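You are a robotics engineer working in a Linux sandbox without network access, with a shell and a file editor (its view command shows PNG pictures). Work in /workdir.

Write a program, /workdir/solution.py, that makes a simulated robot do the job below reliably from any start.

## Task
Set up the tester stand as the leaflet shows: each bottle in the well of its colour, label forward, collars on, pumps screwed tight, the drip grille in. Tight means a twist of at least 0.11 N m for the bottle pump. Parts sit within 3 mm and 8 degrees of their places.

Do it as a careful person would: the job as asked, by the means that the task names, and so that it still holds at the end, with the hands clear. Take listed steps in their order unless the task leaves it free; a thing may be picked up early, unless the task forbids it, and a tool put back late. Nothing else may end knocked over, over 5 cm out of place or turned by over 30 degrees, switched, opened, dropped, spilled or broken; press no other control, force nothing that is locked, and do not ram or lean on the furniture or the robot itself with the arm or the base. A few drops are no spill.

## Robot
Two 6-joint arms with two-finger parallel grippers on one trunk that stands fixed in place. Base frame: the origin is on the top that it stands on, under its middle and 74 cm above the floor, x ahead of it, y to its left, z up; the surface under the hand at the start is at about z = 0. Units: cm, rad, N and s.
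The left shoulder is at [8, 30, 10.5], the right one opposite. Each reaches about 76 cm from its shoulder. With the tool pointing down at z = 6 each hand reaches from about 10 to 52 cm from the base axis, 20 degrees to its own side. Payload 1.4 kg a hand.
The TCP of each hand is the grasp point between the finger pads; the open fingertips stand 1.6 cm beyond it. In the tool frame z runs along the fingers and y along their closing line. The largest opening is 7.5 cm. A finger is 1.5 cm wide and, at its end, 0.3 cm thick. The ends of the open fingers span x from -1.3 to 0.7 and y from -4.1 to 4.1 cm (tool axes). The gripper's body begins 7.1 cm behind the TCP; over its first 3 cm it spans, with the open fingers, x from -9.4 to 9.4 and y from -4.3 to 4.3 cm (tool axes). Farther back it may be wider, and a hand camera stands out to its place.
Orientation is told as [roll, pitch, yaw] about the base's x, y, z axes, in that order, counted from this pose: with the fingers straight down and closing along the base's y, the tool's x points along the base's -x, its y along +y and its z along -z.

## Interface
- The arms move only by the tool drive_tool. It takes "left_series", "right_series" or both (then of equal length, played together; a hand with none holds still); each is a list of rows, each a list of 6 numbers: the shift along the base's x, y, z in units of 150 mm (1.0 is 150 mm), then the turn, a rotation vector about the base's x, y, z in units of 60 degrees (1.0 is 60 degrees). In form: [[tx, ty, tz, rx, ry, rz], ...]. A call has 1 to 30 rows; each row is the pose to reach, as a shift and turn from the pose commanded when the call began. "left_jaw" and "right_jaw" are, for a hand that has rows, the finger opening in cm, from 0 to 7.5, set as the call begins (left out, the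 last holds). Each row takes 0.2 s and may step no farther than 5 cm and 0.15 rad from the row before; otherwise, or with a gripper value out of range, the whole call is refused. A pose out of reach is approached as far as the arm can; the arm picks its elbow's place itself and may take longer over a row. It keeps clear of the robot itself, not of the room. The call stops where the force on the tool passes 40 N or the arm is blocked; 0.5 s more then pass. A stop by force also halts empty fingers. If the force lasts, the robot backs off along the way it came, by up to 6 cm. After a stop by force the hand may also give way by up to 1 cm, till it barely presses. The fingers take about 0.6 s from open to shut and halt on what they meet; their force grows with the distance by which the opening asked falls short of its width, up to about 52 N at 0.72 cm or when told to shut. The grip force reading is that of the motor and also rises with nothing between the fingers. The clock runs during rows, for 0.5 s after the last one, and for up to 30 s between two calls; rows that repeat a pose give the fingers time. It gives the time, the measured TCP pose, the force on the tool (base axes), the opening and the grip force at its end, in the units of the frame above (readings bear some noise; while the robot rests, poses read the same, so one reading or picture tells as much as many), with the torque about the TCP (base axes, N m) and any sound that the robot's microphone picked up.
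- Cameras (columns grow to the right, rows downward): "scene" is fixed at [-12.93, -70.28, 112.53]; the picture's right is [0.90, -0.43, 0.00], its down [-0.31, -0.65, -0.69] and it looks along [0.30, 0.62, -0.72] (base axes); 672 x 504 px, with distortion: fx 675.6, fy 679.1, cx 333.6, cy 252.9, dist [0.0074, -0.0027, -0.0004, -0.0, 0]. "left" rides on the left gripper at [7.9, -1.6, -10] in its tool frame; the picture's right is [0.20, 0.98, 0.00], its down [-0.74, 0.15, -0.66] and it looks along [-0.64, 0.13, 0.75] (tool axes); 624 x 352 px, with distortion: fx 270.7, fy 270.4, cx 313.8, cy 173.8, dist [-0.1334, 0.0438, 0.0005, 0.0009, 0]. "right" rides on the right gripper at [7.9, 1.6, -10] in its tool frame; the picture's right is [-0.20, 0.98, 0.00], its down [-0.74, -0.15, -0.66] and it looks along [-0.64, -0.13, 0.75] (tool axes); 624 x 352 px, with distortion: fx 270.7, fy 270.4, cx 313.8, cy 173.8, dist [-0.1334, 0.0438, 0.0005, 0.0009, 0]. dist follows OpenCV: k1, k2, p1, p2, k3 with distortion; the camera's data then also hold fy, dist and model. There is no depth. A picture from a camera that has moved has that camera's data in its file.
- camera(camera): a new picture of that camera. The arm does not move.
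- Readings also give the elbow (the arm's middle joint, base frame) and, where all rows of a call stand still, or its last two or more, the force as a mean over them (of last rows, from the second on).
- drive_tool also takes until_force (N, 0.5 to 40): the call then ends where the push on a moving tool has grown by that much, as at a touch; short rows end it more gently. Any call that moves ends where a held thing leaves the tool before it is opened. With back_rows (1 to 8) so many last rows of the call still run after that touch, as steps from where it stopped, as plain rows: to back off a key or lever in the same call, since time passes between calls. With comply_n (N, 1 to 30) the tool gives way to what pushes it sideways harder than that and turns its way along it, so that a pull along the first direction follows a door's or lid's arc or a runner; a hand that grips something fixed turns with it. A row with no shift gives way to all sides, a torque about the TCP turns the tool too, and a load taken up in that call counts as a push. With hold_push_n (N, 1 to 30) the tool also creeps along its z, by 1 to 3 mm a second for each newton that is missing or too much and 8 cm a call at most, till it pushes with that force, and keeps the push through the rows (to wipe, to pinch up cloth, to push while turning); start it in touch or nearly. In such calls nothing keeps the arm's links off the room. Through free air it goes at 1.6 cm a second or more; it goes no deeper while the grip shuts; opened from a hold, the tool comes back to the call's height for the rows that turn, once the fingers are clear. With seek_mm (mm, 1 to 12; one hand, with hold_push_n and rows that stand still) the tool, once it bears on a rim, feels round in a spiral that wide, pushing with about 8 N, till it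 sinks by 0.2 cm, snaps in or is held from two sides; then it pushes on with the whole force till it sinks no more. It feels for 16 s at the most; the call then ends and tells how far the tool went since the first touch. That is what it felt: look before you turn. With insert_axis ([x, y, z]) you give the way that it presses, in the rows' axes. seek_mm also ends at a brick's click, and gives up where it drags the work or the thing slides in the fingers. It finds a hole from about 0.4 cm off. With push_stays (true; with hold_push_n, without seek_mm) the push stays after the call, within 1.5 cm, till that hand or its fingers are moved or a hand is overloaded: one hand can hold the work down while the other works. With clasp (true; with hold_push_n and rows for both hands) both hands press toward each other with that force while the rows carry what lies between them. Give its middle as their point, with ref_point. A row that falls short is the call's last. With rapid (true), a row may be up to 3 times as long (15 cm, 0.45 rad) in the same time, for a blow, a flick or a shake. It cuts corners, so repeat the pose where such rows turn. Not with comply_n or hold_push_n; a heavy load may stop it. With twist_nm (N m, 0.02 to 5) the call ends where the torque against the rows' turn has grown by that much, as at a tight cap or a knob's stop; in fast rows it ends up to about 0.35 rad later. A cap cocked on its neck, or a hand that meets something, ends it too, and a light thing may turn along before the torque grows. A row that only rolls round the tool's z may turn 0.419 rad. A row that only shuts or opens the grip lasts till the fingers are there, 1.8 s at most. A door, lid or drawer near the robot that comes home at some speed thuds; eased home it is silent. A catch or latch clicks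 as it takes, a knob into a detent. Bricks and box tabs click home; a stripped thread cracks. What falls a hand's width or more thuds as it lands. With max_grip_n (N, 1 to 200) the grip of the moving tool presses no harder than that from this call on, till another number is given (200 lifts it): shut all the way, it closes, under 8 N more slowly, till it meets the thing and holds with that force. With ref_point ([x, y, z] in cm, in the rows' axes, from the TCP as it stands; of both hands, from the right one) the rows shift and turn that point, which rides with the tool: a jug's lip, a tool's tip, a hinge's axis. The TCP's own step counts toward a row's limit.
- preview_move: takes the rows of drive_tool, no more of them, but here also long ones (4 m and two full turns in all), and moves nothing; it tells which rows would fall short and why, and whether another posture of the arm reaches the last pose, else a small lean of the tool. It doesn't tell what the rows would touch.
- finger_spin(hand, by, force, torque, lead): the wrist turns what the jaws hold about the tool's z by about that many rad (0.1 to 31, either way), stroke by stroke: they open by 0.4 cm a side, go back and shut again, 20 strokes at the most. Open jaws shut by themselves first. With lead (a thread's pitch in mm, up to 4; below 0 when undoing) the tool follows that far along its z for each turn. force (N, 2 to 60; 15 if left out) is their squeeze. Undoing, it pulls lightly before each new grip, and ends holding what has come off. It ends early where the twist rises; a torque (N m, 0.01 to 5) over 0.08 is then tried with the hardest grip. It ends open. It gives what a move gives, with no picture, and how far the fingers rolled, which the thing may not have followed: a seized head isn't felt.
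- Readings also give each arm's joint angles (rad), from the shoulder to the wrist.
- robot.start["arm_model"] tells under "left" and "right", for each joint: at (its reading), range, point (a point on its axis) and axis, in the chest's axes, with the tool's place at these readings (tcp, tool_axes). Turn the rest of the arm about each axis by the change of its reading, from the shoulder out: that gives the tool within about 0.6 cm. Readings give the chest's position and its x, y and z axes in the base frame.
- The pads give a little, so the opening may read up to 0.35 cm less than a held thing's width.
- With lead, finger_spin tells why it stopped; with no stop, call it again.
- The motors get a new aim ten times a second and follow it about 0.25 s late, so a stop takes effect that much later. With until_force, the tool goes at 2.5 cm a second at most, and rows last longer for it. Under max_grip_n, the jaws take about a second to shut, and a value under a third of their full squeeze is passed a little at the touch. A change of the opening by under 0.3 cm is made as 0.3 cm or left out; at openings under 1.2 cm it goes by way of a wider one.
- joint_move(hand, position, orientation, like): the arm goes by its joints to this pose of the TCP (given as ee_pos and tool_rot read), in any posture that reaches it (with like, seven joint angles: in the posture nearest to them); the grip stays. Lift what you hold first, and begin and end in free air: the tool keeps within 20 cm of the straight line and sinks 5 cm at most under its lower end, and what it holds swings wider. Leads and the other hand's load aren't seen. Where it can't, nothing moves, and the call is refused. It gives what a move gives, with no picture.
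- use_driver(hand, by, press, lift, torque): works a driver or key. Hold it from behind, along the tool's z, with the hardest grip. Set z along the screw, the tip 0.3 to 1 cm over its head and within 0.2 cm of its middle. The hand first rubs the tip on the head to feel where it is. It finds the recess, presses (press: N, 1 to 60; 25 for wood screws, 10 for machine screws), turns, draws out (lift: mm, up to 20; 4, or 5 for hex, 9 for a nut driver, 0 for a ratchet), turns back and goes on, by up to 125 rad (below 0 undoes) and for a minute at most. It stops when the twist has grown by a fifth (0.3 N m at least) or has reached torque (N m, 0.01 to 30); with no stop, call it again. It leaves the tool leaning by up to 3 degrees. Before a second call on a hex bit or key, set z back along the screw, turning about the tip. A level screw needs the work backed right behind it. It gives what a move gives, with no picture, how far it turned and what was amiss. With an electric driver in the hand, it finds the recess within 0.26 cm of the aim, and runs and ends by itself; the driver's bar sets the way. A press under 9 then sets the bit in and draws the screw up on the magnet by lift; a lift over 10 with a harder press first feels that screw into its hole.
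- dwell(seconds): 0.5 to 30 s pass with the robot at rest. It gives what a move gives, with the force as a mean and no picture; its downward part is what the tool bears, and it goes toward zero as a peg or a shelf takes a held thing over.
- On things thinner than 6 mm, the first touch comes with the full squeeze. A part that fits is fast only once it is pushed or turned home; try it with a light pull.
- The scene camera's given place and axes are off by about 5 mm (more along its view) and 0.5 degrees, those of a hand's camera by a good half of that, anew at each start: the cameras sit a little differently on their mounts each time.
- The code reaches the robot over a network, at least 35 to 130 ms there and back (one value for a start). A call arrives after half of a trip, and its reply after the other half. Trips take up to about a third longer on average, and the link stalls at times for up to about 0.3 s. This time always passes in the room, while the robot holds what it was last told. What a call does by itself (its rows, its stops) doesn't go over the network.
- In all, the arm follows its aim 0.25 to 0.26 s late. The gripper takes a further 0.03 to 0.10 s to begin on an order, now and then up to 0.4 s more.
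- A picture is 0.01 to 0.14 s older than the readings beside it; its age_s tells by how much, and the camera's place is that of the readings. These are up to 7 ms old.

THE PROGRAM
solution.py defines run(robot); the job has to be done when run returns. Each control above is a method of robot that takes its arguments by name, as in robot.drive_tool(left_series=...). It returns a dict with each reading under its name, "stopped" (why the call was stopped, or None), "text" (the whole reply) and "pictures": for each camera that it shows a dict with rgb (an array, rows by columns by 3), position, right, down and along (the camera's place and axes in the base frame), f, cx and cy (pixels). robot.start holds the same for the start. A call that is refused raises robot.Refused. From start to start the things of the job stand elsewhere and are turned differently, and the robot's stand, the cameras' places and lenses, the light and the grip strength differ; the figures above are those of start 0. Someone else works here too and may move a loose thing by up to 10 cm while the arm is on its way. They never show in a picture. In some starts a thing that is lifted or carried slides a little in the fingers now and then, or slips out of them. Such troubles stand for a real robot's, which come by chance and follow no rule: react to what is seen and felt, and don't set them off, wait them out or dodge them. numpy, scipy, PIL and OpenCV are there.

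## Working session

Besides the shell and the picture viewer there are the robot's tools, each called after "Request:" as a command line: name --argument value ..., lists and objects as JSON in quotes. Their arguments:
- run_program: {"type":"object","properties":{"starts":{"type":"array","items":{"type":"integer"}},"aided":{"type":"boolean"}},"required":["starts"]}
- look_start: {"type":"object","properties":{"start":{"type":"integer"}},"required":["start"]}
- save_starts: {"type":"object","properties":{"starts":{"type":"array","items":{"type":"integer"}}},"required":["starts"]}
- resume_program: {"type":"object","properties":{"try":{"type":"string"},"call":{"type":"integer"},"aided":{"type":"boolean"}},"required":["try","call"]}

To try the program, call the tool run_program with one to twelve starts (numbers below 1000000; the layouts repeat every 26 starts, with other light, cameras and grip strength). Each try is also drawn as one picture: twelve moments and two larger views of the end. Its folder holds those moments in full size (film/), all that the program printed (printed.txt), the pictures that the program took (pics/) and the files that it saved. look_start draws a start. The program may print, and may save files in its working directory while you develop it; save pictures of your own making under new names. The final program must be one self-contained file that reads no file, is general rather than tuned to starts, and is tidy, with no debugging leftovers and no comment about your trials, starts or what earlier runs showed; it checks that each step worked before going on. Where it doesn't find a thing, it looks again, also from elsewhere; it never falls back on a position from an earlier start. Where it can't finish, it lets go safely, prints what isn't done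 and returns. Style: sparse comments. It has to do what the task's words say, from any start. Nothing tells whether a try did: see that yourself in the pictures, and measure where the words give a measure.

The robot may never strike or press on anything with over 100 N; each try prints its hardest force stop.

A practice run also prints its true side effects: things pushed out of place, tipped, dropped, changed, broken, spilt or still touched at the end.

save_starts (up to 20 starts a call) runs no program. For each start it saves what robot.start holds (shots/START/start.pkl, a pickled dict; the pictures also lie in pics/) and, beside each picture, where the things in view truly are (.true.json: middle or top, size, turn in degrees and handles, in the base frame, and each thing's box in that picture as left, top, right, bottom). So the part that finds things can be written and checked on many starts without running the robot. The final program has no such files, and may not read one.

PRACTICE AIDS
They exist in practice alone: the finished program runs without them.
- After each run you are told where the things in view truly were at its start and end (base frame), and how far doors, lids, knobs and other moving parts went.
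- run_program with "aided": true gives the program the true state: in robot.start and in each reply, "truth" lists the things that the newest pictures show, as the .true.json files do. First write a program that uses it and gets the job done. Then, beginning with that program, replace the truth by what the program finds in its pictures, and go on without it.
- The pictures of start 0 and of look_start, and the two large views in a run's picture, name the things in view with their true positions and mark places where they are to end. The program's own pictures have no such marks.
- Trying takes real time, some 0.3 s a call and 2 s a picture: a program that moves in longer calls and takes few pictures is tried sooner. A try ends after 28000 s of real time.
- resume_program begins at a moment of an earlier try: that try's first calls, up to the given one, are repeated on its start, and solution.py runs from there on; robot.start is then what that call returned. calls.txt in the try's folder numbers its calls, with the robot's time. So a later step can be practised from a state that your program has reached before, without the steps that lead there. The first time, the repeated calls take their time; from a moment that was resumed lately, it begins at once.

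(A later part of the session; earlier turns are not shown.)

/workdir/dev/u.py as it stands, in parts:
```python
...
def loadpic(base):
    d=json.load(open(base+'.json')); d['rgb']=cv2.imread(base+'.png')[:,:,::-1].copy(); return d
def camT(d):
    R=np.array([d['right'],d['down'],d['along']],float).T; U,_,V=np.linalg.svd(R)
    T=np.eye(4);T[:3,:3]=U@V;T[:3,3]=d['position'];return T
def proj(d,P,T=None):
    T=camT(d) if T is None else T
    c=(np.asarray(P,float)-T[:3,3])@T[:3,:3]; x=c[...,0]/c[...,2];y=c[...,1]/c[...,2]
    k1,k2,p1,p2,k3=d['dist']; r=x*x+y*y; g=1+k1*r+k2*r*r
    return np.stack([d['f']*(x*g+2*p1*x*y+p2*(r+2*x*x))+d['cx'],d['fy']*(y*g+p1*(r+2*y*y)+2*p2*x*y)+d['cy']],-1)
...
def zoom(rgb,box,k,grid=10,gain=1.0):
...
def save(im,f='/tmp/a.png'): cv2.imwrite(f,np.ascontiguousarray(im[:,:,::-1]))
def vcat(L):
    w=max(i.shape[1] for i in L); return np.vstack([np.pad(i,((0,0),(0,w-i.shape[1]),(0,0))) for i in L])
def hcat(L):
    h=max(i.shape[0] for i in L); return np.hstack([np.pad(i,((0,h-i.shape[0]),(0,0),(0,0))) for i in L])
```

View /tmp/a.png

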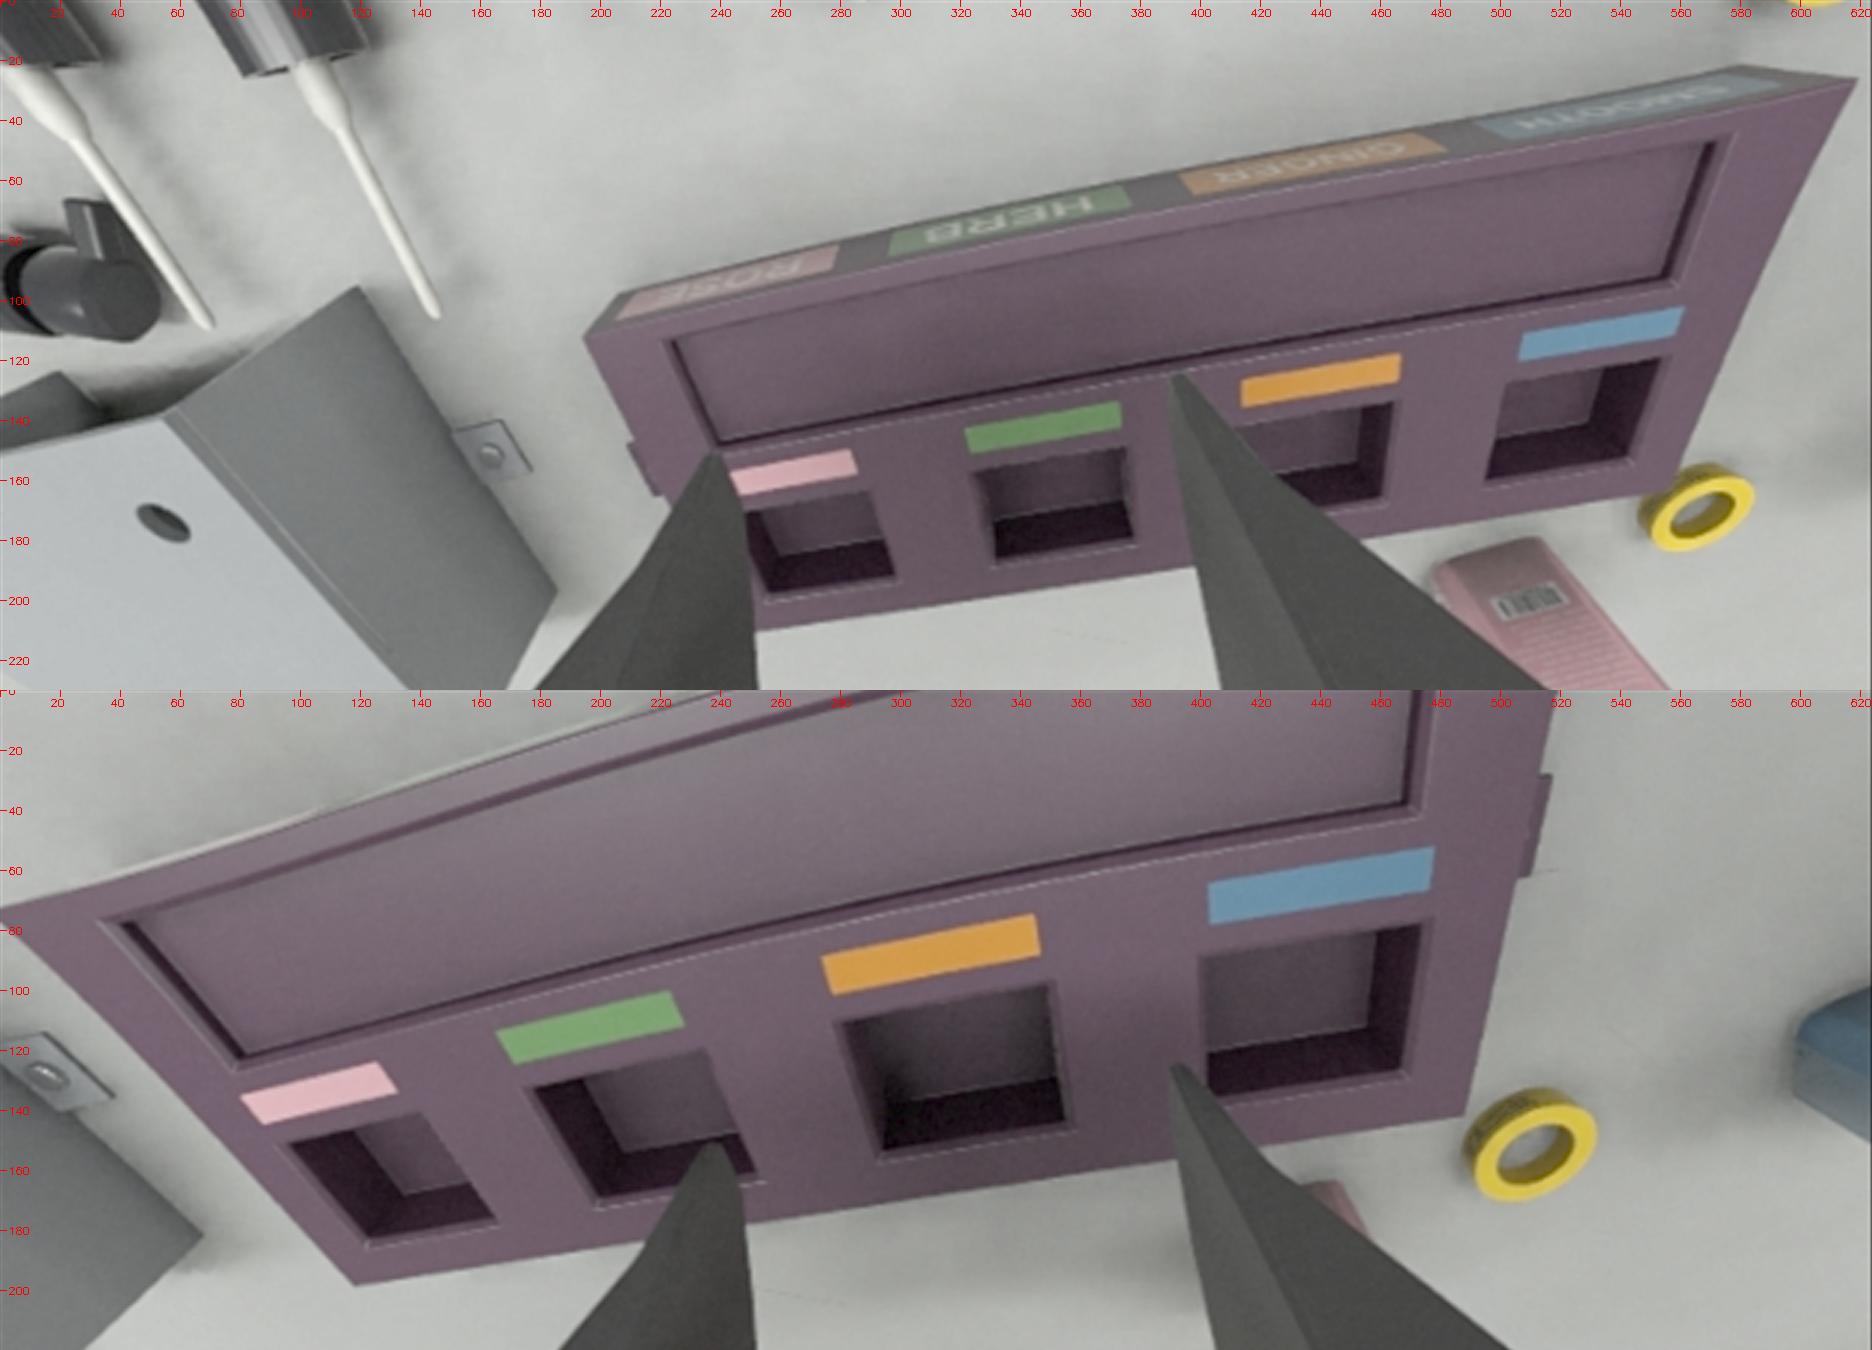

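```bash
cd /workdir/dev; cat > ba0.py <<'E'
from u import *
from scipy.optimize import least_squares
a=loadpic('../runs/004_start4/pics/012_right'); b=loadpic('../runs/004_start4/pics/017_right')
P0=dict(L=16,F=-6,B=6,H=3,tw=2.2,tf=-0.5,tb=0.4,ww=2.6,wf=1,wb=5,gl=14.3,gf=-5,gb=-1,wz=.6,ch=.2,chz=.2,gz=2.5)
pitch=7.4
def pts(p):
    X=lambda i:(i-1.5)*pitch; s={'L':-1,'R':1}
    D={}
    for c,k in s.items():
        D['tF'+c]=(k*p['L'],p['F'],p['H']);D['tB'+c]=(k*p['L'],p['B'],p['H']);D['bF'+c]=(k*p['L'],p['F'],0)
        D['gF'+c]=(k*p['gl'],p['gf'],p['H']);D['gB'+c]=(k*p['gl'],p['gb'],p['H'])
        D['giB'+c]=(k*(p['gl']-p['ch']),p['gb']-p['ch'],p['H']-p['chz']);D['gfB'+c]=(k*(p['gl']-p['ch']),p['gb']-p['ch'],p['gz'])
        for i,n in enumerate('bogp'):
            D['T'+n+'F'+c]=(X(i)+k*p['tw'],p['tf'],p['H']);D['T'+n+'B'+c]=(X(i)+k*p['tw'],p['tb'],p['H'])
            D['W'+n+'F'+c]=(X(i)+k*p['ww'],p['wf'],p['H']);D['W'+n+'B'+c]=(X(i)+k*p['ww'],p['wb'],p['H'])
            D['I'+n+'F'+c]=(X(i)+k*(p['ww']-p['ch']),p['wf']+p['ch'],p['H']-p['chz']);D['I'+n+'B'+c]=(X(i)+k*(p['ww']-p['ch']),p['wb']-p['ch'],p['H']-p['chz'])
            D['Z'+n+'B'+c]=(X(i)+k*(p['ww']-p['ch']),p['wb']-p['ch'],p['wz'])
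    return D
A=dict(tFL=(1857,79),tFR=(584,338),bFL=(1742,65),bFR=(620,293),TbFL=(1683,307),TbFR=(1522,335),TbBR=(1519,361),TbBL=(1679,335),ToFL=(1400,353),ToFR=(1241,381),ToBR=(1242,407),ToBL=(1399,381),TgFL=(1119,401),TgFR=(965,428),TgBR=(971,454),TgBL=(1122,429),TpFL=(850,449),TpBL=(858,474),WbFL=(1672,355),WbBL=(1633,461),WbBR=(1484,485),WbFR=(1505,383),WgFL=(1127,446),WgBL=(1138,544),WgBR=(992,567),WgFR=(971,473),WpBL=(899,581),WpBR=(765,602),WpFL=(870,490),gFL=(1735,134),gBL=(1678,284),gFR=(663,339),ZbBL=(1590,423),ZpBL=(878,542),ZpBR=(781,556))
B=dict(tBL=(1465,1114),tBR=(355,1286),TbFL=(1434,846),TbFR=(1208,884),TbBR=(1210,924),TbBL=(1431,890),ToFL=(1034,913),ToFR=(821,957),ToBR=(833,995),ToBL=(1041,955),TgFL=(670,990),TgFR=(495,1032),TgBR=(514,1065),TgBL=(685,1025),TpFL=(378,1061),TpFR=(240,1096),TpBR=(264,1125),TpBL=(398,1092),WbFL=(1436,917),WbFR=(1198,956),WbBL=(1408,1075),WoFL=(1055,980),WoFR=(835,1021),WoBR=(879,1157),WoBL=(1075,1127),WgFL=(706,1048),WgFR=(524,1087),WgBR=(596,1207),WgBL=(766,1182),WpFL=(420,1112),WpFR=(279,1143),WpBR=(366,1247),WpBL=(500,1224),IoBR=(884,1150),IoBL=(1066,1121),IbBL=(1402,1070),IbFL=(1421,926),ZbBL=(1367,1028),ZoBL=(1057,1080),ZoBR=(884,1104),ZpBR=(405,1196),gBL=(1421,815),gBR=(236,1072),gFR=(98,921),giBL=(1411,806),gfBL=(1403,801),gfBR=(258,1052))
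B={k:(v[0],v[1]-690) for k,v in B.items()}
S=np.eye(4);S[:3,:3]=Ro.from_euler('z',-90,degrees=True).as_matrix();S[:3,3]=[33,-28,0]
def mk(x):
    T=np.eye(4);T[:3,:3]=Ro.from_rotvec(x[:3]).as_matrix();T[:3,3]=x[3:];return T
K=list(P0)
def f(x):
    p=dict(zip(K,x[12:]));D=pts(p);r=[[10*(p['F']+p['B'])]]
    for d,O,y in((a,A,x[:6]),(b,B,x[6:12])):
        r.append((proj(d,[D[k] for k in O],np.linalg.inv(S)@camT(d)@mk(y))-np.array(list(O.values()))/3).ravel())
    return np.concatenate(r)
o=least_squares(f,np.r_[np.zeros(12),list(P0.values())],loss='soft_l1',f_scale=.5)
print({k:round(float(v),3) for k,v in zip(K,o.x[12:])},np.std(o.fun))
for d,y in((a,o.x[:6]),(b,o.x[6:12])):
    T=camT(d)@np.linalg.inv(np.linalg.inv(S)@camT(d)@mk(y)); print(T[:3,3],Ro.from_matrix(T[:3,:3]).as_euler('xyz',degrees=True),'cam z',(camT(d)@mk(y))[2,3],d['position'])
E
python3 ba0.py
```

```text
{'L': 14.827, 'F': -5.589, 'B': 5.589, 'H': 2.812, 'tw': 2.088, 'tf': -0.733, 'tb': 0.09, 'ww': 2.248, 'wf': 0.696, 'wb': 4.295, 'gl': 12.839, 'gf': -5.023, 'gb': -1.326, 'wz': 0.836, 'ch': 0.157, 'chz': 0.09, 'gz': 2.206} 0.7302525436834968
[ 32.516 -27.363   2.986] [  1.728   0.521 -89.294] cam z 21.502915771901108 [19.78, -31.21, 24.08]
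[ 32.991 -26.012   2.252] [  1.094   1.235 -89.054] cam z 17.719619403041722 [26.1, -20.97, 19.96]
```

```bash
cd /workdir/dev; cat > col.py <<'E'
from u import *
from PIL import Image, ImageDraw
def lc(p): p=p.astype(float)+6; return np.log(p[...,0]/p[...,1]),np.log(p[...,2]/p[...,1])
W=Image.new('RGB',(1300,900),'white'); D=ImageDraw.Draw(W)
for s in range(26):
    for c in ('scene','left','right'):
        d=loadpic(f'../shots/{s}/pics/000_{c}')
        im=cv2.GaussianBlur(d['rgb'],(0,0),.7).astype(float)
        g=np.stack(np.meshgrid(np.arange(10,55,1.),np.arange(-45,45,1.),[0]),-1).reshape(-1,3)
        T=camT(d); ok=(g-T[:3,3])@T[:3,2]>3
        uv=proj(d,g[ok]).round().astype(int); ok=(uv>=0).all(1)&(uv[:,0]<im.shape[1])&(uv[:,1]<im.shape[0])
        px=im[uv[ok,1],uv[ok,0]]; a,b=lc(px); px=px[(np.hypot(a,b)<.3)&(px[:,1]>60)]
        w=np.median(px,0)
        if s<26 and c!='right': print(s,c,w.round(),end=' | ' if c=='scene' else '\n' if s%3==2 else ' | ')
        if c!='scene': continue
        n=im/w*130; a,b=lc(n)
        g=np.stack(np.meshgrid(np.arange(0,70,.5),np.arange(-60,70,.5),[0]),-1).reshape(-1,3)
        uv=proj(d,g).round().astype(int); ok=(uv>=0).all(1)&(uv[:,0]<im.shape[1])&(uv[:,1]<im.shape[0]); uv=uv[ok]
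        for x,y in uv[::3]:
            if np.hypot(a[y,x],b[y,x])>.08: D.point((650+a[y,x]*450,250-b[y,x]*400),fill=tuple(int(min(255,v)) for v in n[y,x]))
for v in np.arange(-1.5,1.6,.25):
    D.text((650+v*450,250),'|%.2f'%v,fill='black'); D.text((650,250-v*400),'-%.2f'%v if False else '_%.2f'%v,fill='black')
W.save('/tmp/a.png')
E
python3 col.py
```

```text
0 scene [108. 107.  95.] | 0 left [153. 148. 132.] | 1 scene [131. 132. 125.] | 1 left [137. 135. 126.] | 2 scene [123. 122. 113.] | 2 left [121. 118. 108.]
3 scene [109. 114. 110.] | 3 left [101.  97.  88.] | 4 scene [109. 109. 102.] | 4 left [115. 117. 108.] | 5 scene [144. 146. 137.] | 5 left [132. 134. 128.]
6 scene [148. 146. 139.] | 6 left [155. 156. 149.] | 7 scene [152. 149. 142.] | 7 left [143. 142. 137.] | 8 scene [118. 121. 119.] | 8 left [116. 114. 110.]
9 scene [129. 126. 113.] | 9 left [128. 126. 115.] | 10 scene [118. 117. 108.] | 10 left [142. 138. 128.] | 11 scene [145. 138. 122.] | 11 left [149. 147. 130.]
12 scene [145. 141. 136.] | 12 left [131. 135. 131.] | 13 scene [139. 138. 129.] | 13 left [153. 146. 132.] | 14 scene [111. 119. 122.] | 14 left [150. 147. 141.]
15 scene [136. 136. 130.] | 15 left [151. 151. 148.] | 16 scene [131. 123. 111.] | 16 left [150. 145. 133.] | 17 scene [116. 117. 110.] | 17 left [146. 147. 134.]
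18 scene [149. 145. 133.] | 18 left [144. 151. 144.] | 19 scene [125. 130. 125.] | 19 left [123. 125. 116.] | 20 scene [125. 129. 123.] | 20 left [130. 130. 121.]
21 scene [149. 137. 123.] | 21 left [127. 122. 111.] | 22 scene [149. 137. 128.] | 22 left [160. 160. 157.] | 23 scene [118. 119. 115.] | 23 left [137. 140. 138.]
24 scene [115. 123. 119.] | 24 left [136. 133. 122.] | 25 scene [144. 139. 123.] | 25 left [137. 133. 120.] | 
```

View /tmp/a.png

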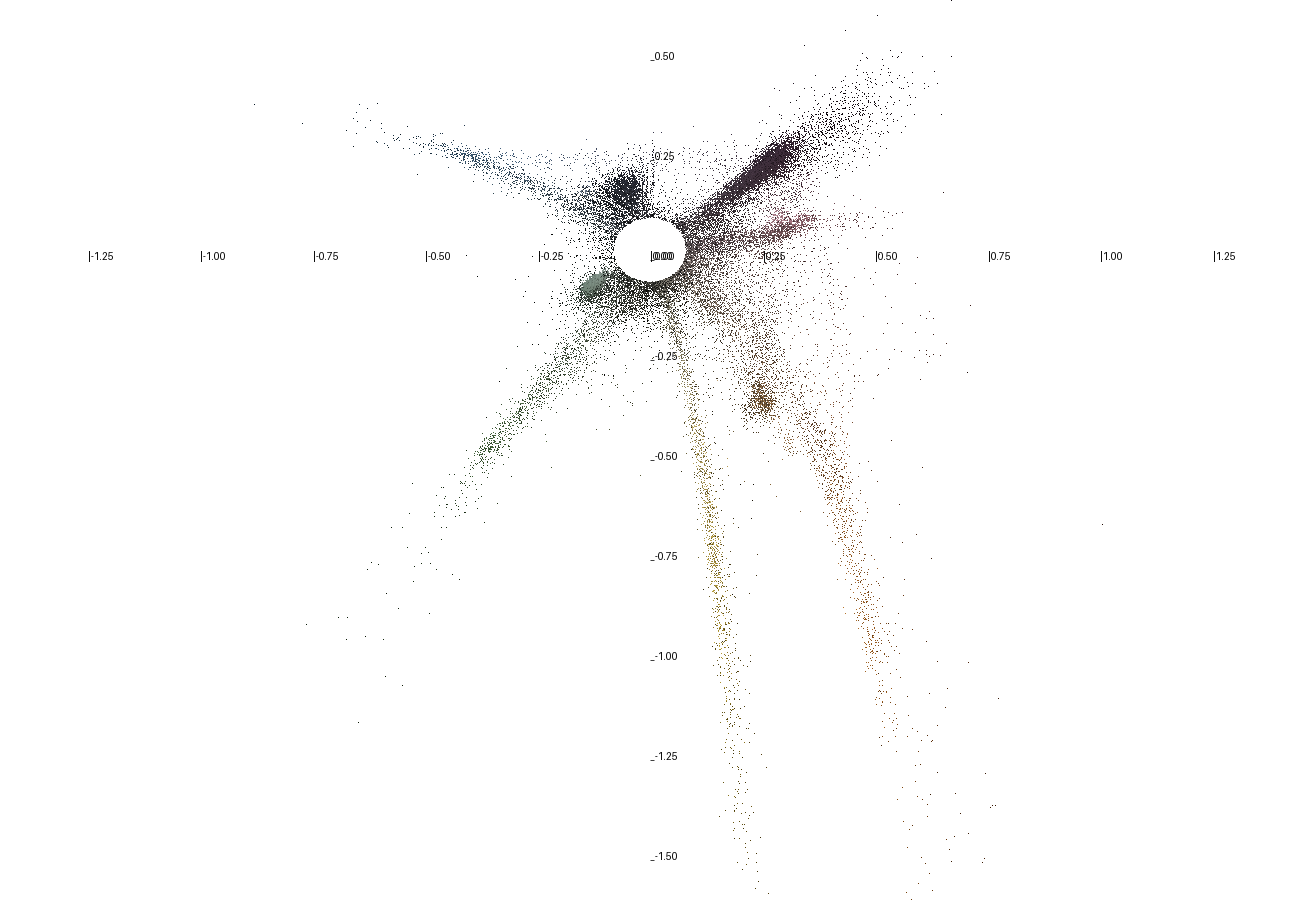

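```bash
cd /workdir/dev; cat > p0.py <<'E'
"""Sets up the tester stand: grille, bottles, collars and pumps, in the leaflet's order.

Lengths are in cm, angles in rad; a pose is a 4 x 4 matrix in the base frame.
"""
import math
from functools import cached_property

import cv2
import numpy as np
from scipy import ndimage
from scipy.spatial.transform import Rotation

PI = math.pi
DEG = PI / 180
EX, EY, EZ = np.eye(3)
HANDS = ("left", "right")


# ---------------------------------------------------------------- geometry

def norm(v):
    return np.linalg.norm(v, axis=-1)


def unit(v):
    v = np.asarray(v, float)
    return v / np.maximum(norm(v), 1e-9)[..., None]


def wrap(angle):
    return (angle + PI) % (2 * PI) - PI


def rot(vector):
    return Rotation.from_rotvec(vector).as_matrix()


def rotvec(matrix):
    return Rotation.from_matrix(matrix[..., :3, :3]).as_rotvec()


def pose(position=(0, 0, 0), axes=np.eye(3)):
    position, axes = np.asarray(position, float), np.asarray(axes, float)
    out = np.zeros(np.broadcast_shapes(position.shape[:-1], axes.shape[:-2]) + (4, 4))
    out[..., :3, :3], out[..., :3, 3], out[..., 3, 3] = axes, position, 1
    return out


def flat(x, y, yaw=0.0, z=0.0):
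    return pose((x, y, z), rot(EZ * yaw))


def inv(t):
    back = np.swapaxes(t[..., :3, :3], -1, -2)
    return pose(-(back @ t[..., :3, 3:])[..., 0], back)


def carry(t, points):
    return np.asarray(points, float) @ np.swapaxes(t[..., :3, :3], -1, -2) + t[..., None, :3, 3]


def point(t, p):
    return t[..., :3, :3] @ np.asarray(p, float) + t[..., :3, 3]


def yaw_of(t):
    return math.atan2(t[1, 0], t[0, 0])


def angle_between(a, b):
    return np.arccos(np.clip(np.sum(unit(a) * unit(b), -1), -1, 1))


def axes_from(z, x):
    z = unit(z)
    y = unit(np.cross(z, x))
    return np.stack([np.cross(y, z), y, z + 0 * y], -1)


def shifted(t, shift):
    return pose(t[..., :3, 3] + shift, t[..., :3, :3])


def turned(t, vector, about):
    r = rot(vector)
    return pose(about - r @ np.asarray(about, float), r) @ t


def nudged(t, step):
    """The pose moved by step: a shift and a turn in its own axes."""
    return t @ pose(step[:3], rot(step[3:]))


def step_between(a, b):
    d = inv(a) @ b
    return np.concatenate([d[..., :3, 3], rotvec(d)], -1)


def blend(a, b, shares):
    shares = np.asarray(shares, float)[:, None]
    turn = rotvec(b[:3, :3] @ a[:3, :3].T)
    return pose(a[:3, 3] + shares * (b[:3, 3] - a[:3, 3]), rot(shares * turn) @ a[:3, :3])


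def grid(*axes):
    return np.stack(np.meshgrid(*axes, indexing="ij"), -1).reshape(-1, len(axes)).astype(float)


def circle(radius, z, count=24):
    a = np.arange(count) * 2 * PI / count
    return np.stack([radius * np.cos(a), radius * np.sin(a), z + 0 * a], -1)


# ---------------------------------------------------------------- kinematics

TOOL_DOWN = np.diag([-1.0, 1.0, -1.0])
FLANGE_TO_TOOL = pose((16.63, 0, -4.4), [[0, 0, 1], [0, 1, 0], [-1, 0, 0]])
UPPER_ARM, FOREARM, WRIST = 26.4, (24.5, 6.0), 7.4
BASES = {"left": np.array([6.0, 30.0, 10.5]), "right": np.array([6.0, -30.0, 10.5])}
LOWER = np.array([-2.58, -1.536, 0.035, -1.536, -1.536, -2.059])
UPPER = np.array([2.58, 2.059, 3.054, 1.536, 1.536, 2.059])


def joints_read(hand, angles):
    """Readings as (swing, shoulder, elbow, pitch, side, roll), the same senses for both arms."""
    side = 1 if hand == "right" else -1
    a = angles
    return np.array([side * a[0], a[1], a[3], a[4], side * (PI / 2 - a[5]), side * a[6]])


def hinge(axis, angle, position=(0, 0, 0)):
    i, j = (axis + 1) % 3, (axis + 2) % 3
    out = np.zeros(np.shape(angle) + (4, 4))
    out[..., i, i] = out[..., j, j] = np.cos(angle)
    out[..., j, i], out[..., i, j] = np.sin(angle), -np.sin(angle)
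    out[..., axis, axis] = out[..., 3, 3] = 1
    out[..., :3, 3] = position
    return out


def links(hand, q):
    """The poses of the six links and of the tool."""
    q = np.moveaxis(np.asarray(q, float), -1, 0)
    out = [hinge(2, q[0], BASES[hand])]
    for step in (hinge(1, q[1], (2, 0, 0)), hinge(1, q[2] - PI / 2, (0, 0, UPPER_ARM)),
                 hinge(1, q[3], (FOREARM[0], 0, FOREARM[1])), hinge(2, q[4], (WRIST, 0, 0)),
                 hinge(0, q[5]), FLANGE_TO_TOOL):
        out.append(out[-1] @ step)
    return out


def forward(hand, q):
    return links(hand, q)[-1]


def inverse(hand, tool):
    """Joint angles for tool poses, and how far they stay inside their ranges (below 0: out of reach)."""
    flange = tool @ inv(FLANGE_TO_TOOL)
    w = flange[..., :3, 3] - BASES[hand]
    swing = np.arctan2(w[..., 1], w[..., 0])
    r = (hinge(2, -swing) @ flange)[..., :3, :3]
    side = np.arcsin(np.clip(r[..., 1, 0], -1, 1))
    pitch = np.arctan2(-r[..., 2, 0], r[..., 0, 0])
    roll = np.arctan2(-r[..., 1, 2], r[..., 1, 1])
    out = np.hypot(w[..., 0], w[..., 1]) - 2 - WRIST * np.cos(pitch)
    up = w[..., 2] + WRIST * np.sin(pitch)
    fore, crook = math.hypot(*FOREARM), math.atan2(FOREARM[1], FOREARM[0])
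    cosine = (out ** 2 + up ** 2 - UPPER_ARM ** 2 - fore ** 2) / (2 * UPPER_ARM * fore)
    bend = np.arccos(np.clip(cosine, -1, 1))
    shoulder = np.arctan2(out, up) - np.arctan2(fore * np.sin(bend), UPPER_ARM + fore * np.cos(bend))
    elbow = bend + crook
    q = np.stack([swing, shoulder, elbow, pitch - shoulder - elbow + PI / 2, side, roll], -1)
    return q, np.minimum(slack(q), 0.5 * (bend - 0.35))


def slack(q):
    return np.minimum(q - LOWER, UPPER - q).min(-1)


def jacobian(hand, q):
    """The tool's step in its own axes for a small turn of each joint."""
    frames = links(hand, q)
    tool = frames[-1]
    axes = np.array([f[:3, i] for f, i in zip(frames, (2, 1, 1, 1, 2, 0))])
    levers = tool[:3, 3] - np.array([f[:3, 3] for f in frames[:6]])
    return np.vstack([(np.cross(axes, levers) @ tool[:3, :3]).T, (axes @ tool[:3, :3]).T])
E
python3 - <<'E'
from p0 import *
import pickle
np.set_printoptions(precision=3,suppress=True,linewidth=170)
for s in (0,18,16):
    d=pickle.load(open(f'../shots/{s}/start.pkl','rb'))
    for h in HANDS:
        q=joints_read(h,d[h+'_joint angles']); T=forward(h,q)
        Tr=pose(d[h+'_ee_pos'],Rotation.from_euler('xyz',d[h+'_tool_rot']).as_matrix()@TOOL_DOWN)
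        p=d['pictures'][h]; C=pose(p['position'],np.array([p['right'],p['down'],p['along']]).T)
        print(step_between(T,Tr),inverse(h,Tr)[0]-q,(inv(Tr)@C)[:3].ravel())
# heights reached by a tool leaning outward
for lean in (0,10,20,30,45,60,90):
    row=[]
    for r in (10,15,20,25,30,35,40,45,50,55,60,65):
        zs=np.arange(0,45,.5); T=pose(np.c_[6+r+0*zs,-30+0*zs,zs],rot(-EY*lean*DEG)@TOOL_DOWN)
        ok=inverse('right',T)[1]>0.03
        row.append('%d:%s'%(r,'%.0f-%.0f'%(zs[ok].min(),zs[ok].max()) if ok.any() else '-'))
    print(lean,' '.join(row))
E
```

```text
[ 0.013  0.015 -0.057  0.    -0.001  0.   ] [ 0.001 -0.001 -0.001  0.001 -0.     0.001] [ 0.203 -0.738 -0.644  7.846  0.979  0.152  0.135 -1.687 -0.001 -0.658  0.753 -9.999]
[-0.022 -0.04  -0.021 -0.    -0.002  0.002] [-0.001 -0.001  0.001 -0.002  0.     0.001] [-0.202 -0.739 -0.643  7.822  0.979 -0.153 -0.132  1.527 -0.001 -0.656  0.754 -9.956]
[ 0.025  0.015  0.028  0.002  0.    -0.001] [ 0.001  0.002 -0.001  0.001 -0.001  0.   ] [  0.203  -0.739  -0.643   7.883   0.979   0.152   0.135  -1.68   -0.002  -0.657   0.754 -10.014]
[-0.02  -0.015 -0.006 -0.    -0.003 -0.   ] [-0.001 -0.002  0.002 -0.003  0.    -0.001] [-0.203 -0.739 -0.642  7.658  0.979 -0.154 -0.133  1.642 -0.    -0.656  0.755 -9.947]
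[-0.038  0.007  0.011  0.    -0.001  0.   ] [ 0.     0.001 -0.001 -0.    -0.     0.   ] [  0.202  -0.738  -0.643   7.884   0.979   0.153   0.133  -1.655   0.     -0.657   0.754 -10.03 ]
[ 0.032 -0.03  -0.014  0.001  0.     0.001] [-0.001 -0.001  0.    -0.    -0.001 -0.   ] [-0.203 -0.738 -0.643  7.943  0.979 -0.154 -0.133  1.514 -0.001 -0.657  0.754 -9.928]
0 10:0-14 15:0-16 20:0-17 25:0-17 30:0-16 35:0-14 40:0-10 45:0-4 50:- 55:- 60:- 65:-
10 10:0-16 15:0-18 20:0-20 25:0-21 30:0-20 35:0-19 40:0-16 45:0-12 50:0-1 55:- 60:- 65:-
20 10:0-18 15:0-22 20:0-24 25:0-25 30:0-25 35:0-24 40:0-22 45:0-18 50:0-11 55:- 60:- 65:-
30 10:0-22 15:0-26 20:0-28 25:0-30 30:0-30 35:0-30 40:0-28 45:0-24 50:0-18 55:0-10 60:- 65:-
45 10:7-28 15:0-32 20:0-35 25:0-36 30:0-37 35:0-37 40:0-34 45:0-32 50:0-28 55:0-22 60:0-15 65:0-2
60 10:- 15:11-40 20:4-43 25:3-44 30:0-44 35:0-43 40:0-41 45:0-38 50:0-36 55:0-32 60:0-26 65:0-18
90 10:- 15:- 20:23-44 25:16-44 30:14-44 35:8-44 40:8-44 45:6-44 50:3-44 55:0-44 60:0-44 65:0-38
```

```bash
cd /workdir/dev; cat > t1.py <<'E'
from u import *
# finger silhouettes over starts: does the given mount explain them?
from p0 import *
for h in ('left','right'):
  rows=[]
  for s in range(26):
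    d=pickle.load(open(f'../shots/{s}/start.pkl','rb')); p=d['pictures'][h]
    Tr=pose(d[h+'_ee_pos'],Rotation.from_euler('xyz',d[h+'_tool_rot']).as_matrix()@TOOL_DOWN)
    M=inv(Tr)@camT(p)
    uv=proj(p,[[0,-3.8,1.6],[0,3.8,1.6]],M)
    rows.append(zoom(p['rgb'],(int(round(uv[0,0]))-20,int(round(uv[0,1]))-20,int(round(uv[0,0]))+20,int(round(uv[0,1]))+20),3,0,1.5))
    rows[-1][60,:]=(255,0,0); rows[-1][:,60]=(255,0,0)
    if s<6: print(h,M[:3,3],uv.ravel())
  if h=='left': A=hcat(rows[:13])
  else: B=hcat(rows[:13])
a=loadpic('../runs/004_start4/pics/027_right');b=loadpic('../runs/004_start4/pics/029_right')
save(vcat([A,B,hcat([zoom(a['rgb'],(100,100,560,352),2.2,20,2.2),zoom(b['rgb'],(210,110,480,352),2.2,20,2.2)])]))
E
python3 t1.py
```

```text
left [ 7.846 -1.687 -9.999] [241.053 131.048 383.28  155.247]
left [  7.862  -1.656 -10.03 ] [240.974 131.731 382.949 155.638]
left [  7.827  -1.62  -10.041] [241.28  130.352 383.434 154.573]
left [  7.823  -1.649 -10.043] [240.739 130.373 382.847 154.53 ]
left [  7.909  -1.651 -10.017] [240.909 132.016 382.689 156.117]
left [  7.879  -1.662 -10.029] [241.301 131.901 383.108 156.094]
right [ 7.822  1.527 -9.956] [246.195 155.486 389.288 131.114]
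right [ 7.71   1.557 -9.919] [245.456 154.542 389.438 129.948]
right [ 7.788  1.771 -9.901] [242.34  155.887 385.427 131.286]
right [ 7.739  1.752 -9.938] [242.068 154.891 385.2   130.141]
right [ 7.947  1.559 -9.946] [246.367 157.445 388.686 133.144]
right [ 7.913  1.746 -9.952] [243.724 157.161 385.809 133.311]
```

View /tmp/a.png

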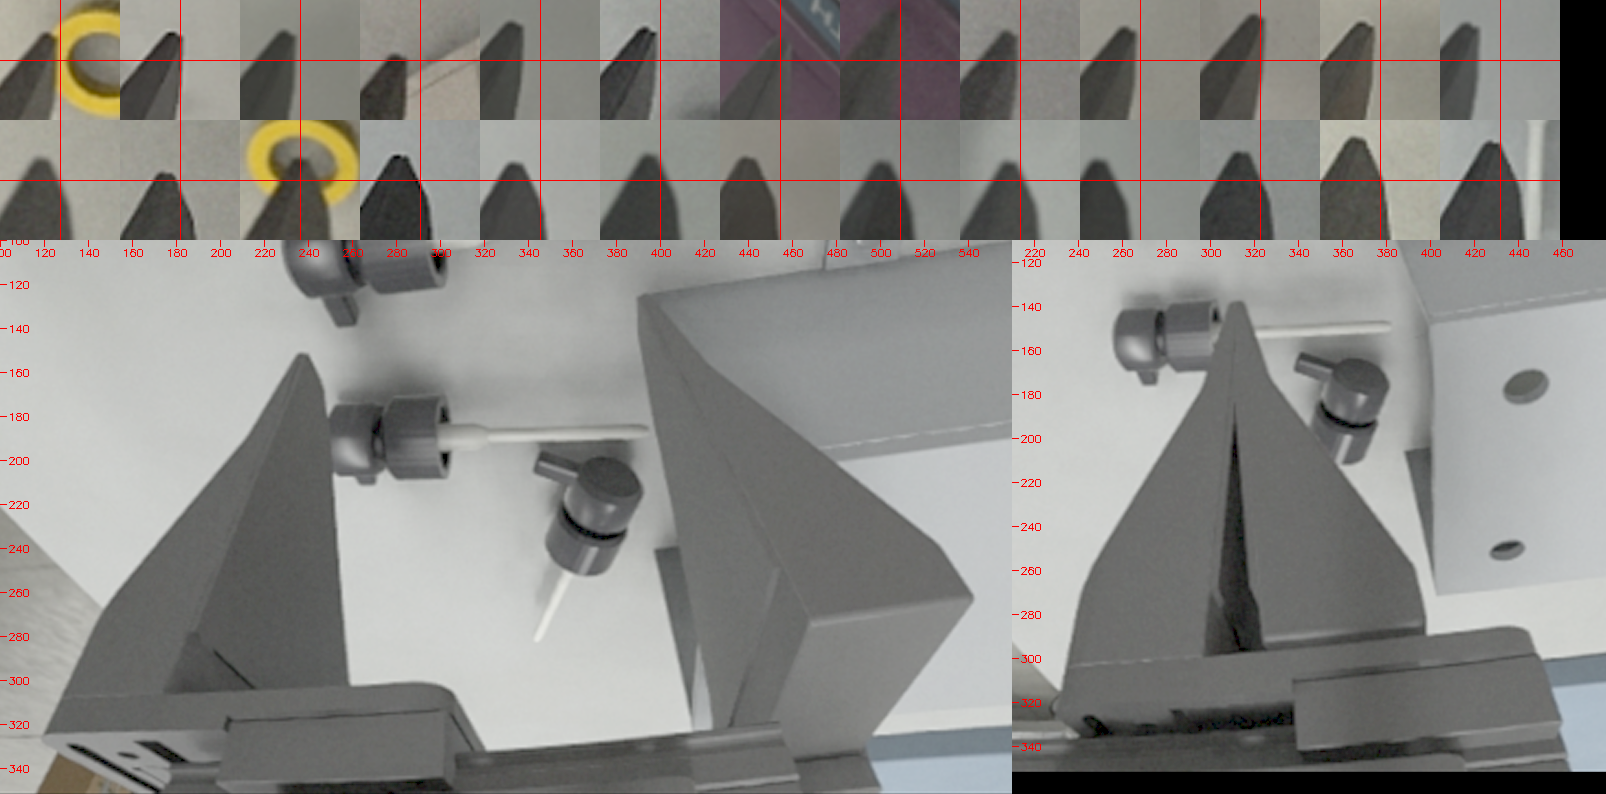

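```bash
cd /workdir/dev; cat > p1.py <<'E'


# ---------------------------------------------------------------- pictures

# hue and its spread in degrees, least saturation, least brightness
PAINTS = {"purple": (44, 17, 0.13, 0.05), "pink": (10, 16, 0.13, 0.4), "orange": (-61, 12, 0.42, 0.3),
          "yellow": (-82, 9, 0.36, 0.35), "green": (-128, 18, 0.26, 0.2), "blue": (150, 18, 0.22, 0.2)}
COLOURS = ("blue", "orange", "green", "pink")


def ramp(x, width):
    return np.clip(0.5 + x / width, 0, 1)


def sample(image, uv, outside=0.0):
    uv = np.asarray(uv, np.float32)
    flat_uv = uv.reshape(-1, 2)
    count = len(flat_uv)
    padded = np.zeros((count // 1024 + 1, 1024, 2), np.float32)
    padded.reshape(-1, 2)[:count] = flat_uv
    out = cv2.remap(image, padded, None, cv2.INTER_LINEAR, borderValue=(outside,) * 3)
    return out.reshape((-1,) + image.shape[2:])[:count].reshape(uv.shape[:-1] + image.shape[2:])


class Picture:
    """A camera picture, balanced so that the table is a grey of brightness 1."""

    def __init__(self, data, place=None, cast=None):
        self.raw = np.asarray(data["rgb"])
        u, _, v = np.linalg.svd(np.array([data["right"], data["down"], data["along"]], float).T)
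        self.given = pose(data["position"], u @ v)
        self.pose = self.given if place is None else place
        self.focal = np.array([data["f"], data.get("fy", data["f"])], float)
        self.centre = np.array([data["cx"], data["cy"]], float)
        self.dist = np.array(data.get("dist", np.zeros(5)), float)
        self.hidden = np.zeros(self.raw.shape[:2], np.float32)
        self.cast, self.masks = cast, {}

    def lens(self, local):
        depth = np.maximum(local[..., 2], 0.5)
        x, y = np.clip(local[..., 0] / depth, -3, 3), np.clip(local[..., 1] / depth, -3, 3)
        k1, k2, p1, p2, k3 = self.dist
        r = x * x + y * y
        g = 1 + r * (k1 + r * (k2 + r * k3))
        uv = np.stack([x * g + 2 * p1 * x * y + p2 * (r + 2 * x * x),
                       y * g + p1 * (r + 2 * y * y) + 2 * p2 * x * y], -1) * self.focal + self.centre
        return np.where(local[..., 2:] > 0.5, uv, -1e3)

    def project(self, points):
        return self.lens((np.asarray(points, float) - self.pose[:3, 3]) @ self.pose[:3, :3])

    def rays(self, uv):
        (fx, fy), (cx, cy) = self.focal, self.centre
        xy = cv2.undistortPoints(np.asarray(uv, float).reshape(-1, 1, 2),
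                                 np.array([[fx, 0, cx], [0, fy, cy], [0, 0, 1]]), self.dist)[:, 0]
        return unit(np.c_[xy, np.ones(len(xy))] @ self.pose[:3, :3].T)

    def on_level(self, uv, z):
        rays = self.rays(uv)
        return self.pose[:3, 3] + rays * ((z - self.pose[2, 3]) / np.minimum(rays[:, 2], -1e-3))[:, None]

    def shows(self, uv):
        return sample(self.hidden, uv, 1.0) < 0.01

    def hide(self, points, margin):
        local = carry(inv(self.pose), points)
        if (local[:, 2] > 0.6).sum() >= 3:
            hull = cv2.convexHull(self.lens(local[local[:, 2] > 0.6]).round().astype(np.int32))
            cv2.fillConvexPoly(self.hidden, hull, 1.0)
            cv2.polylines(self.hidden, [hull], True, 1.0, 2 * margin + 1)

    @cached_property
    def white(self):
        soft = cv2.blur(self.raw, (5, 5)).astype(np.float32)
        uv = self.project(grid(np.arange(8, 56, 1.0), np.arange(-50, 50, 1.0), [0]))
        for pixels in (sample(soft, uv[self.shows(uv)]), soft[::4, ::4].reshape(-1, 3)):
            cast = np.array([1.02, 1.0, 0.94]) if self.cast is None else self.cast
            level = pixels / cast + 1
            grey = pixels[(level.max(1) < 1.17 * level.min(1)) & (pixels[:, 1] > 75)]
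            if len(grey) > 100:
                return np.median(grey, 0) if self.cast is None else np.median(grey[:, 1]) * cast
        return 135 * cast

    @cached_property
    def rgb(self):
        return cv2.GaussianBlur((self.raw / self.white).astype(np.float32), (0, 0), 0.6)

    @cached_property
    def light(self):
        return self.rgb.mean(2)

    @cached_property
    def chroma(self):
        log = np.log(cv2.GaussianBlur(self.rgb, (0, 0), 0.5) + 0.046)
        a, b = log[..., 0] - log[..., 1], log[..., 2] - log[..., 1]
        return np.arctan2(b, a) / DEG, np.hypot(a, b)

    def mask(self, paint):
        """How surely each pixel has this paint, from 0 to 1."""
        if paint not in self.masks:
            self.masks[paint] = self.classify(paint).astype(np.float32)
        return self.masks[paint]

    def classify(self, paint):
        hue, saturation = self.chroma
        if paint in PAINTS:
            middle, spread, least, dimmest = PAINTS[paint]
            off = np.abs((hue - middle + 180) % 360 - 180)
            return (ramp(spread - off, 8) * ramp(saturation - least, 0.6 * least)
                    * ramp(self.rgb.max(2) - dimmest, 0.5 * dimmest))
        if paint == "tag":
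            return np.max([self.mask(c) for c in COLOURS], 0) * ramp(self.light - 0.5, 0.2)
        if paint == "black":
            return ramp(0.5 - self.light, 0.3) * ramp(0.22 - saturation, 0.14)
        if paint == "dark":
            return ramp(0.6 - self.light, 0.7)
        raise KeyError(paint)


# ---------------------------------------------------------------- fitting shapes to pictures

class Edges:
    """Points on a shape's edges as one camera sees them, with the paint on their inner side."""

    def __init__(self, picture, view):
        self.picture, self.view = picture, view
        self.eye = inv(view)[:3, 3]
        self.parts = []

    def pixels(self, points):
        return self.picture.lens(np.asarray(points, float) @ self.view[:3, :3].T + self.view[:3, 3])

    def hull(self, cloud):
        cloud = np.asarray(cloud, float)
        local = carry(self.view, cloud)
        xy = local[:, :2] / np.maximum(local[:, 2:], 0.5)
        return cloud[cv2.convexHull((300 * xy).astype(np.float32), returnPoints=False)[:, 0]]

    def within(self, corners, uv, margin=0.0):
        ends = self.pixels(corners)
        along = unit(np.roll(ends, -1, 0) - ends)
        offset = uv[:, None] - ends
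        depth = along[:, 0] * offset[..., 1] - along[:, 1] * offset[..., 0]
        return (depth >= -margin).all(1)

    def outline(self, cloud, paint, spacing=0.4, behind=(), inside=(), hole=False, keep=None, weight=1.0):
        """The outline of a convex piece, where the pieces in behind don't cover it."""
        corners = self.hull(cloud)
        sides = np.roll(corners, -1, 0) - corners
        ends = np.cumsum(norm(sides))
        at = np.arange(0.5 * spacing, ends[-1], spacing)
        k = np.searchsorted(ends, at)
        along = unit(sides[k])
        points = corners[k] + sides[k] - along * (ends[k] - at)[:, None]
        uv = self.pixels(points)
        tangent = unit(self.pixels(points + 0.05 * along) - uv)
        normals = np.c_[tangent[:, 1], -tangent[:, 0]] * (-1 if hole else 1)
        good = np.ones(len(points), bool) if keep is None else keep(points)
        for other in behind:
            good &= ~self.within(self.hull(other), uv, 1.0)
        for other in inside:
            good &= self.within(self.hull(other), uv)
        self.parts.append((paint, points[good], normals[good], weight))

    def search(self, reach, covers=()):
        """Looks across each edge for where it is in the picture: points, normals, pixels, weights."""
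        t = np.arange(-reach - 2, reach + 2.01, 0.5)
        found, self.expected = [], 0.0
        for paint, points, normals, weight in self.parts:
            uv = self.pixels(points)
            good = self.picture.shows(uv + 2 * normals) & self.picture.shows(uv - 2 * normals)
            for cover in covers:
                nearer = norm(cover.mean(0) - self.eye) < norm(points - self.eye)
                good &= ~(nearer & self.within(self.hull(cover), uv, 2.0))
            if not good.any():
                continue
            points, normals, uv = points[good], normals[good], uv[good]
            self.expected += weight * len(points)
            line = uv[:, None] + normals[:, None] * t[:, None]
            rgb, member = sample(self.picture.rgb, line), sample(self.picture.mask(paint), line)
            clear = self.picture.shows(line)
            slope = norm(rgb[:, 2:] - rgb[:, :-2])
            change = np.clip(member[:, :-8] - member[:, 8:], 0, 1) * (clear[:, :-8] & clear[:, 8:])
            peak = (slope[:, 3:-3] >= slope[:, 2:-4]) & (slope[:, 3:-3] >= slope[:, 4:-2])
            score = peak * change * np.sqrt(slope[:, 3:-3]) * np.exp(-0.5 * (t[4:-4] / reach) ** 2)
            k, row = score.argmax(1), np.arange(len(uv))
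            before, top, after = slope[row, k + 2], slope[row, k + 3], slope[row, k + 4]
            fine = 0.25 * (after - before) / np.maximum(2 * top - before - after, 1e-6)
            sure = np.clip(2.5 * change[row, k] - 0.25, 0, 1) * np.clip(top / 0.05, 0, 1) * peak[row, k]
            found.append((points, normals, uv + normals * (t[k + 4] + np.clip(fine, -0.5, 0.5))[:, None],
                          sure * weight))
        return [np.concatenate(column) for column in zip(*found)]
E
cat > t2.py <<'E'
from u import *
exec(open('p0.py').read()); exec(open('p1.py').read())
from scipy.optimize import least_squares
import sys
SP=dict(L=16.6,D=6.26,H=3.15,tw=2.34,tf=-.82,tb=.1,pitch=8.3)
def stand_edges(e,p):
    box=grid([-p['L'],p['L']],[-p['D'],p['D']],[0,p['H']])
    e.outline(box,'purple',.6,keep=lambda P:(P[:,2]>p['H']-.01)|((abs(P[:,1])>2)&(P[:,1]>-p['D']+.01)))
    for i in range(4):
        x=(i-1.5)*p['pitch']; e.outline(grid([x-p['tw'],x+p['tw']],[p['tf'],p['tb']],[p['H']]),'tag',.4)
def find_stand(pic):
    xs=np.arange(-5,75,.5); ys=np.arange(-65,65,.5)
    uv=pic.project(grid(xs,ys,[3.2])).reshape(len(xs),len(ys),2)
    pu=sample(pic.mask('purple'),uv); tg=sample(pic.mask('tag'),uv)
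    best=(-1,)
    k=grid(np.arange(-19,19.1,.5),np.arange(-19,19.1,.5))
    for yaw in np.arange(-180,180,3)*DEG:
        l=k@rot(EZ*yaw)[:2,:2]; ins=(abs(l[:,0])<16.6)&(abs(l[:,1])<6.3); out=(abs(l[:,0])<18)&(abs(l[:,1])<7.8)&~ins
        tag=(abs((l[:,0]+16.6)%8.3-4.15)<2.3)&ins&(abs(l[:,1]+.4)<.5)
        if not -170*DEG<yaw<-10*DEG: continue
        s=cv2.filter2D(pu,-1,(ins*1.-out*.5).reshape(77,77),borderType=0)+cv2.filter2D(tg,-1,(tag*4.).reshape(77,77),borderType=0)
        i,j=np.unravel_index(s.argmax(),s.shape)
        if s[i,j]>best[0]: best=(s[i,j],flat(xs[i],ys[j],yaw))
    return best[1]
def fit1(pic,T,p,sig,reaches=(8,5,3,2,2),shape=False):
    T0=T
    for r in reaches:
        e=Edges(pic,inv(pic.pose)@T); stand_edges(e,p); P,N,U,w=e.search(r)
        f=lambda x: np.r_[w*np.sum((pic.project(carry(nudged(T,x),P))-U)*N,1),step_between(T0,nudged(T,x))/sig*.5]
        o=least_squares(f,np.zeros(6),loss='cauchy',f_scale=r/4); T=nudged(T,o.x)
    return T,(P,N,U,w,o.fun[:-6])
if __name__=='__main__':
  out=[];Ts={}
  for s in range(26):
    pic=Picture(loadpic(f'../shots/{s}/pics/000_scene')); T=find_stand(pic)
    T,(P,N,U,w,r)=fit1(pic,T,SP,np.array([2,2,3,.01,.01,.2]))
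    Ts[s]=T
    dist=norm(T[:3,3]-pic.pose[:3,3]); 
    print(s,T[:3,3].round(1),round(yaw_of(T)/DEG),'n',int(w.sum()),'rms %.2f'%np.sqrt(np.mean(r[w>.5]**2)),'scale %.3f'%(pic.pose[2,3]/(pic.pose[2,3]-T[2,3])),end=' | ' if s%2==0 else '\n')
  pickle.dump(Ts,open('stands.pkl','wb'))
E
python3 t2.py
```

```text
0 [34.2 24.2  0.2] -90 n 183 rms 0.17 scale 1.002 | 1 [33.6 22.4  0.1] -90 n 187 rms 0.15 scale 1.001
2 [ 33.3 -27.8  -0.4] -90 n 190 rms 0.16 scale 0.996 | 3 [29.5 -0.9 -0.6] -44 n 187 rms 0.14 scale 0.993
4 [ 33.9 -20.1  -0.9] -90 n 105 rms 0.15 scale 0.992 | 5 [33.7 13.3 -1.1] -90 n 191 rms 0.17 scale 0.990
6 [39.6 11.3  0. ] -135 n 108 rms 0.35 scale 1.000 | 7 [41.9 15.1  0.2] -135 n 175 rms 0.35 scale 1.002
8 [34.8 -7.6 -1.1] -90 n 181 rms 0.18 scale 0.991 | 9 [ 34.1 -18.3  -0.1] -90 n 183 rms 0.30 scale 0.999
10 [31.7  8.7 -0.6] -90 n 105 rms 0.25 scale 0.996 | 11 [29.9 -7.2 -0.6] -90 n 193 rms 0.17 scale 0.995
12 [ 34.  -19.7  -0.4] -90 n 102 rms 0.20 scale 0.996 | 13 [ 43.2 -17.    0.6] -45 n 165 rms 0.14 scale 1.008
14 [ 33.6 -23.6  -1.2] -90 n 126 rms 0.28 scale 0.988 | 15 [ 33.5 -17.5  -1.3] -90 n 158 rms 0.24 scale 0.991
16 [38.8  9.2 -5.3] -133 n 65 rms 0.53 scale 0.968 | 17 [ 33.2 -27.8  -0.2] -90 n 197 rms 0.26 scale 0.998
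18 [34.3 24.1 -1.3] -90 n 181 rms 0.11 scale 0.985 | 19 [ 35.4 -10.8  -2.5] -90 n 162 rms 0.38 scale 0.980
20 [32.  14.4  0.7] -90 n 185 rms 0.15 scale 1.006 | 21 [33.6 -7.4 -1.5] -90 n 195 rms 0.28 scale 0.990
22 [ 33.6 -22.7  -0.1] -90 n 193 rms 0.15 scale 0.999 | 23 [34.6  3.5 -1.1] -90 n 184 rms 0.17 scale 0.985
24 [33.6 23.5 -1.5] -90 n 191 rms 0.20 scale 0.982 | 25 [33.7 23.6 -1.2] -90 n 182 rms 0.12 scale 0.987
```

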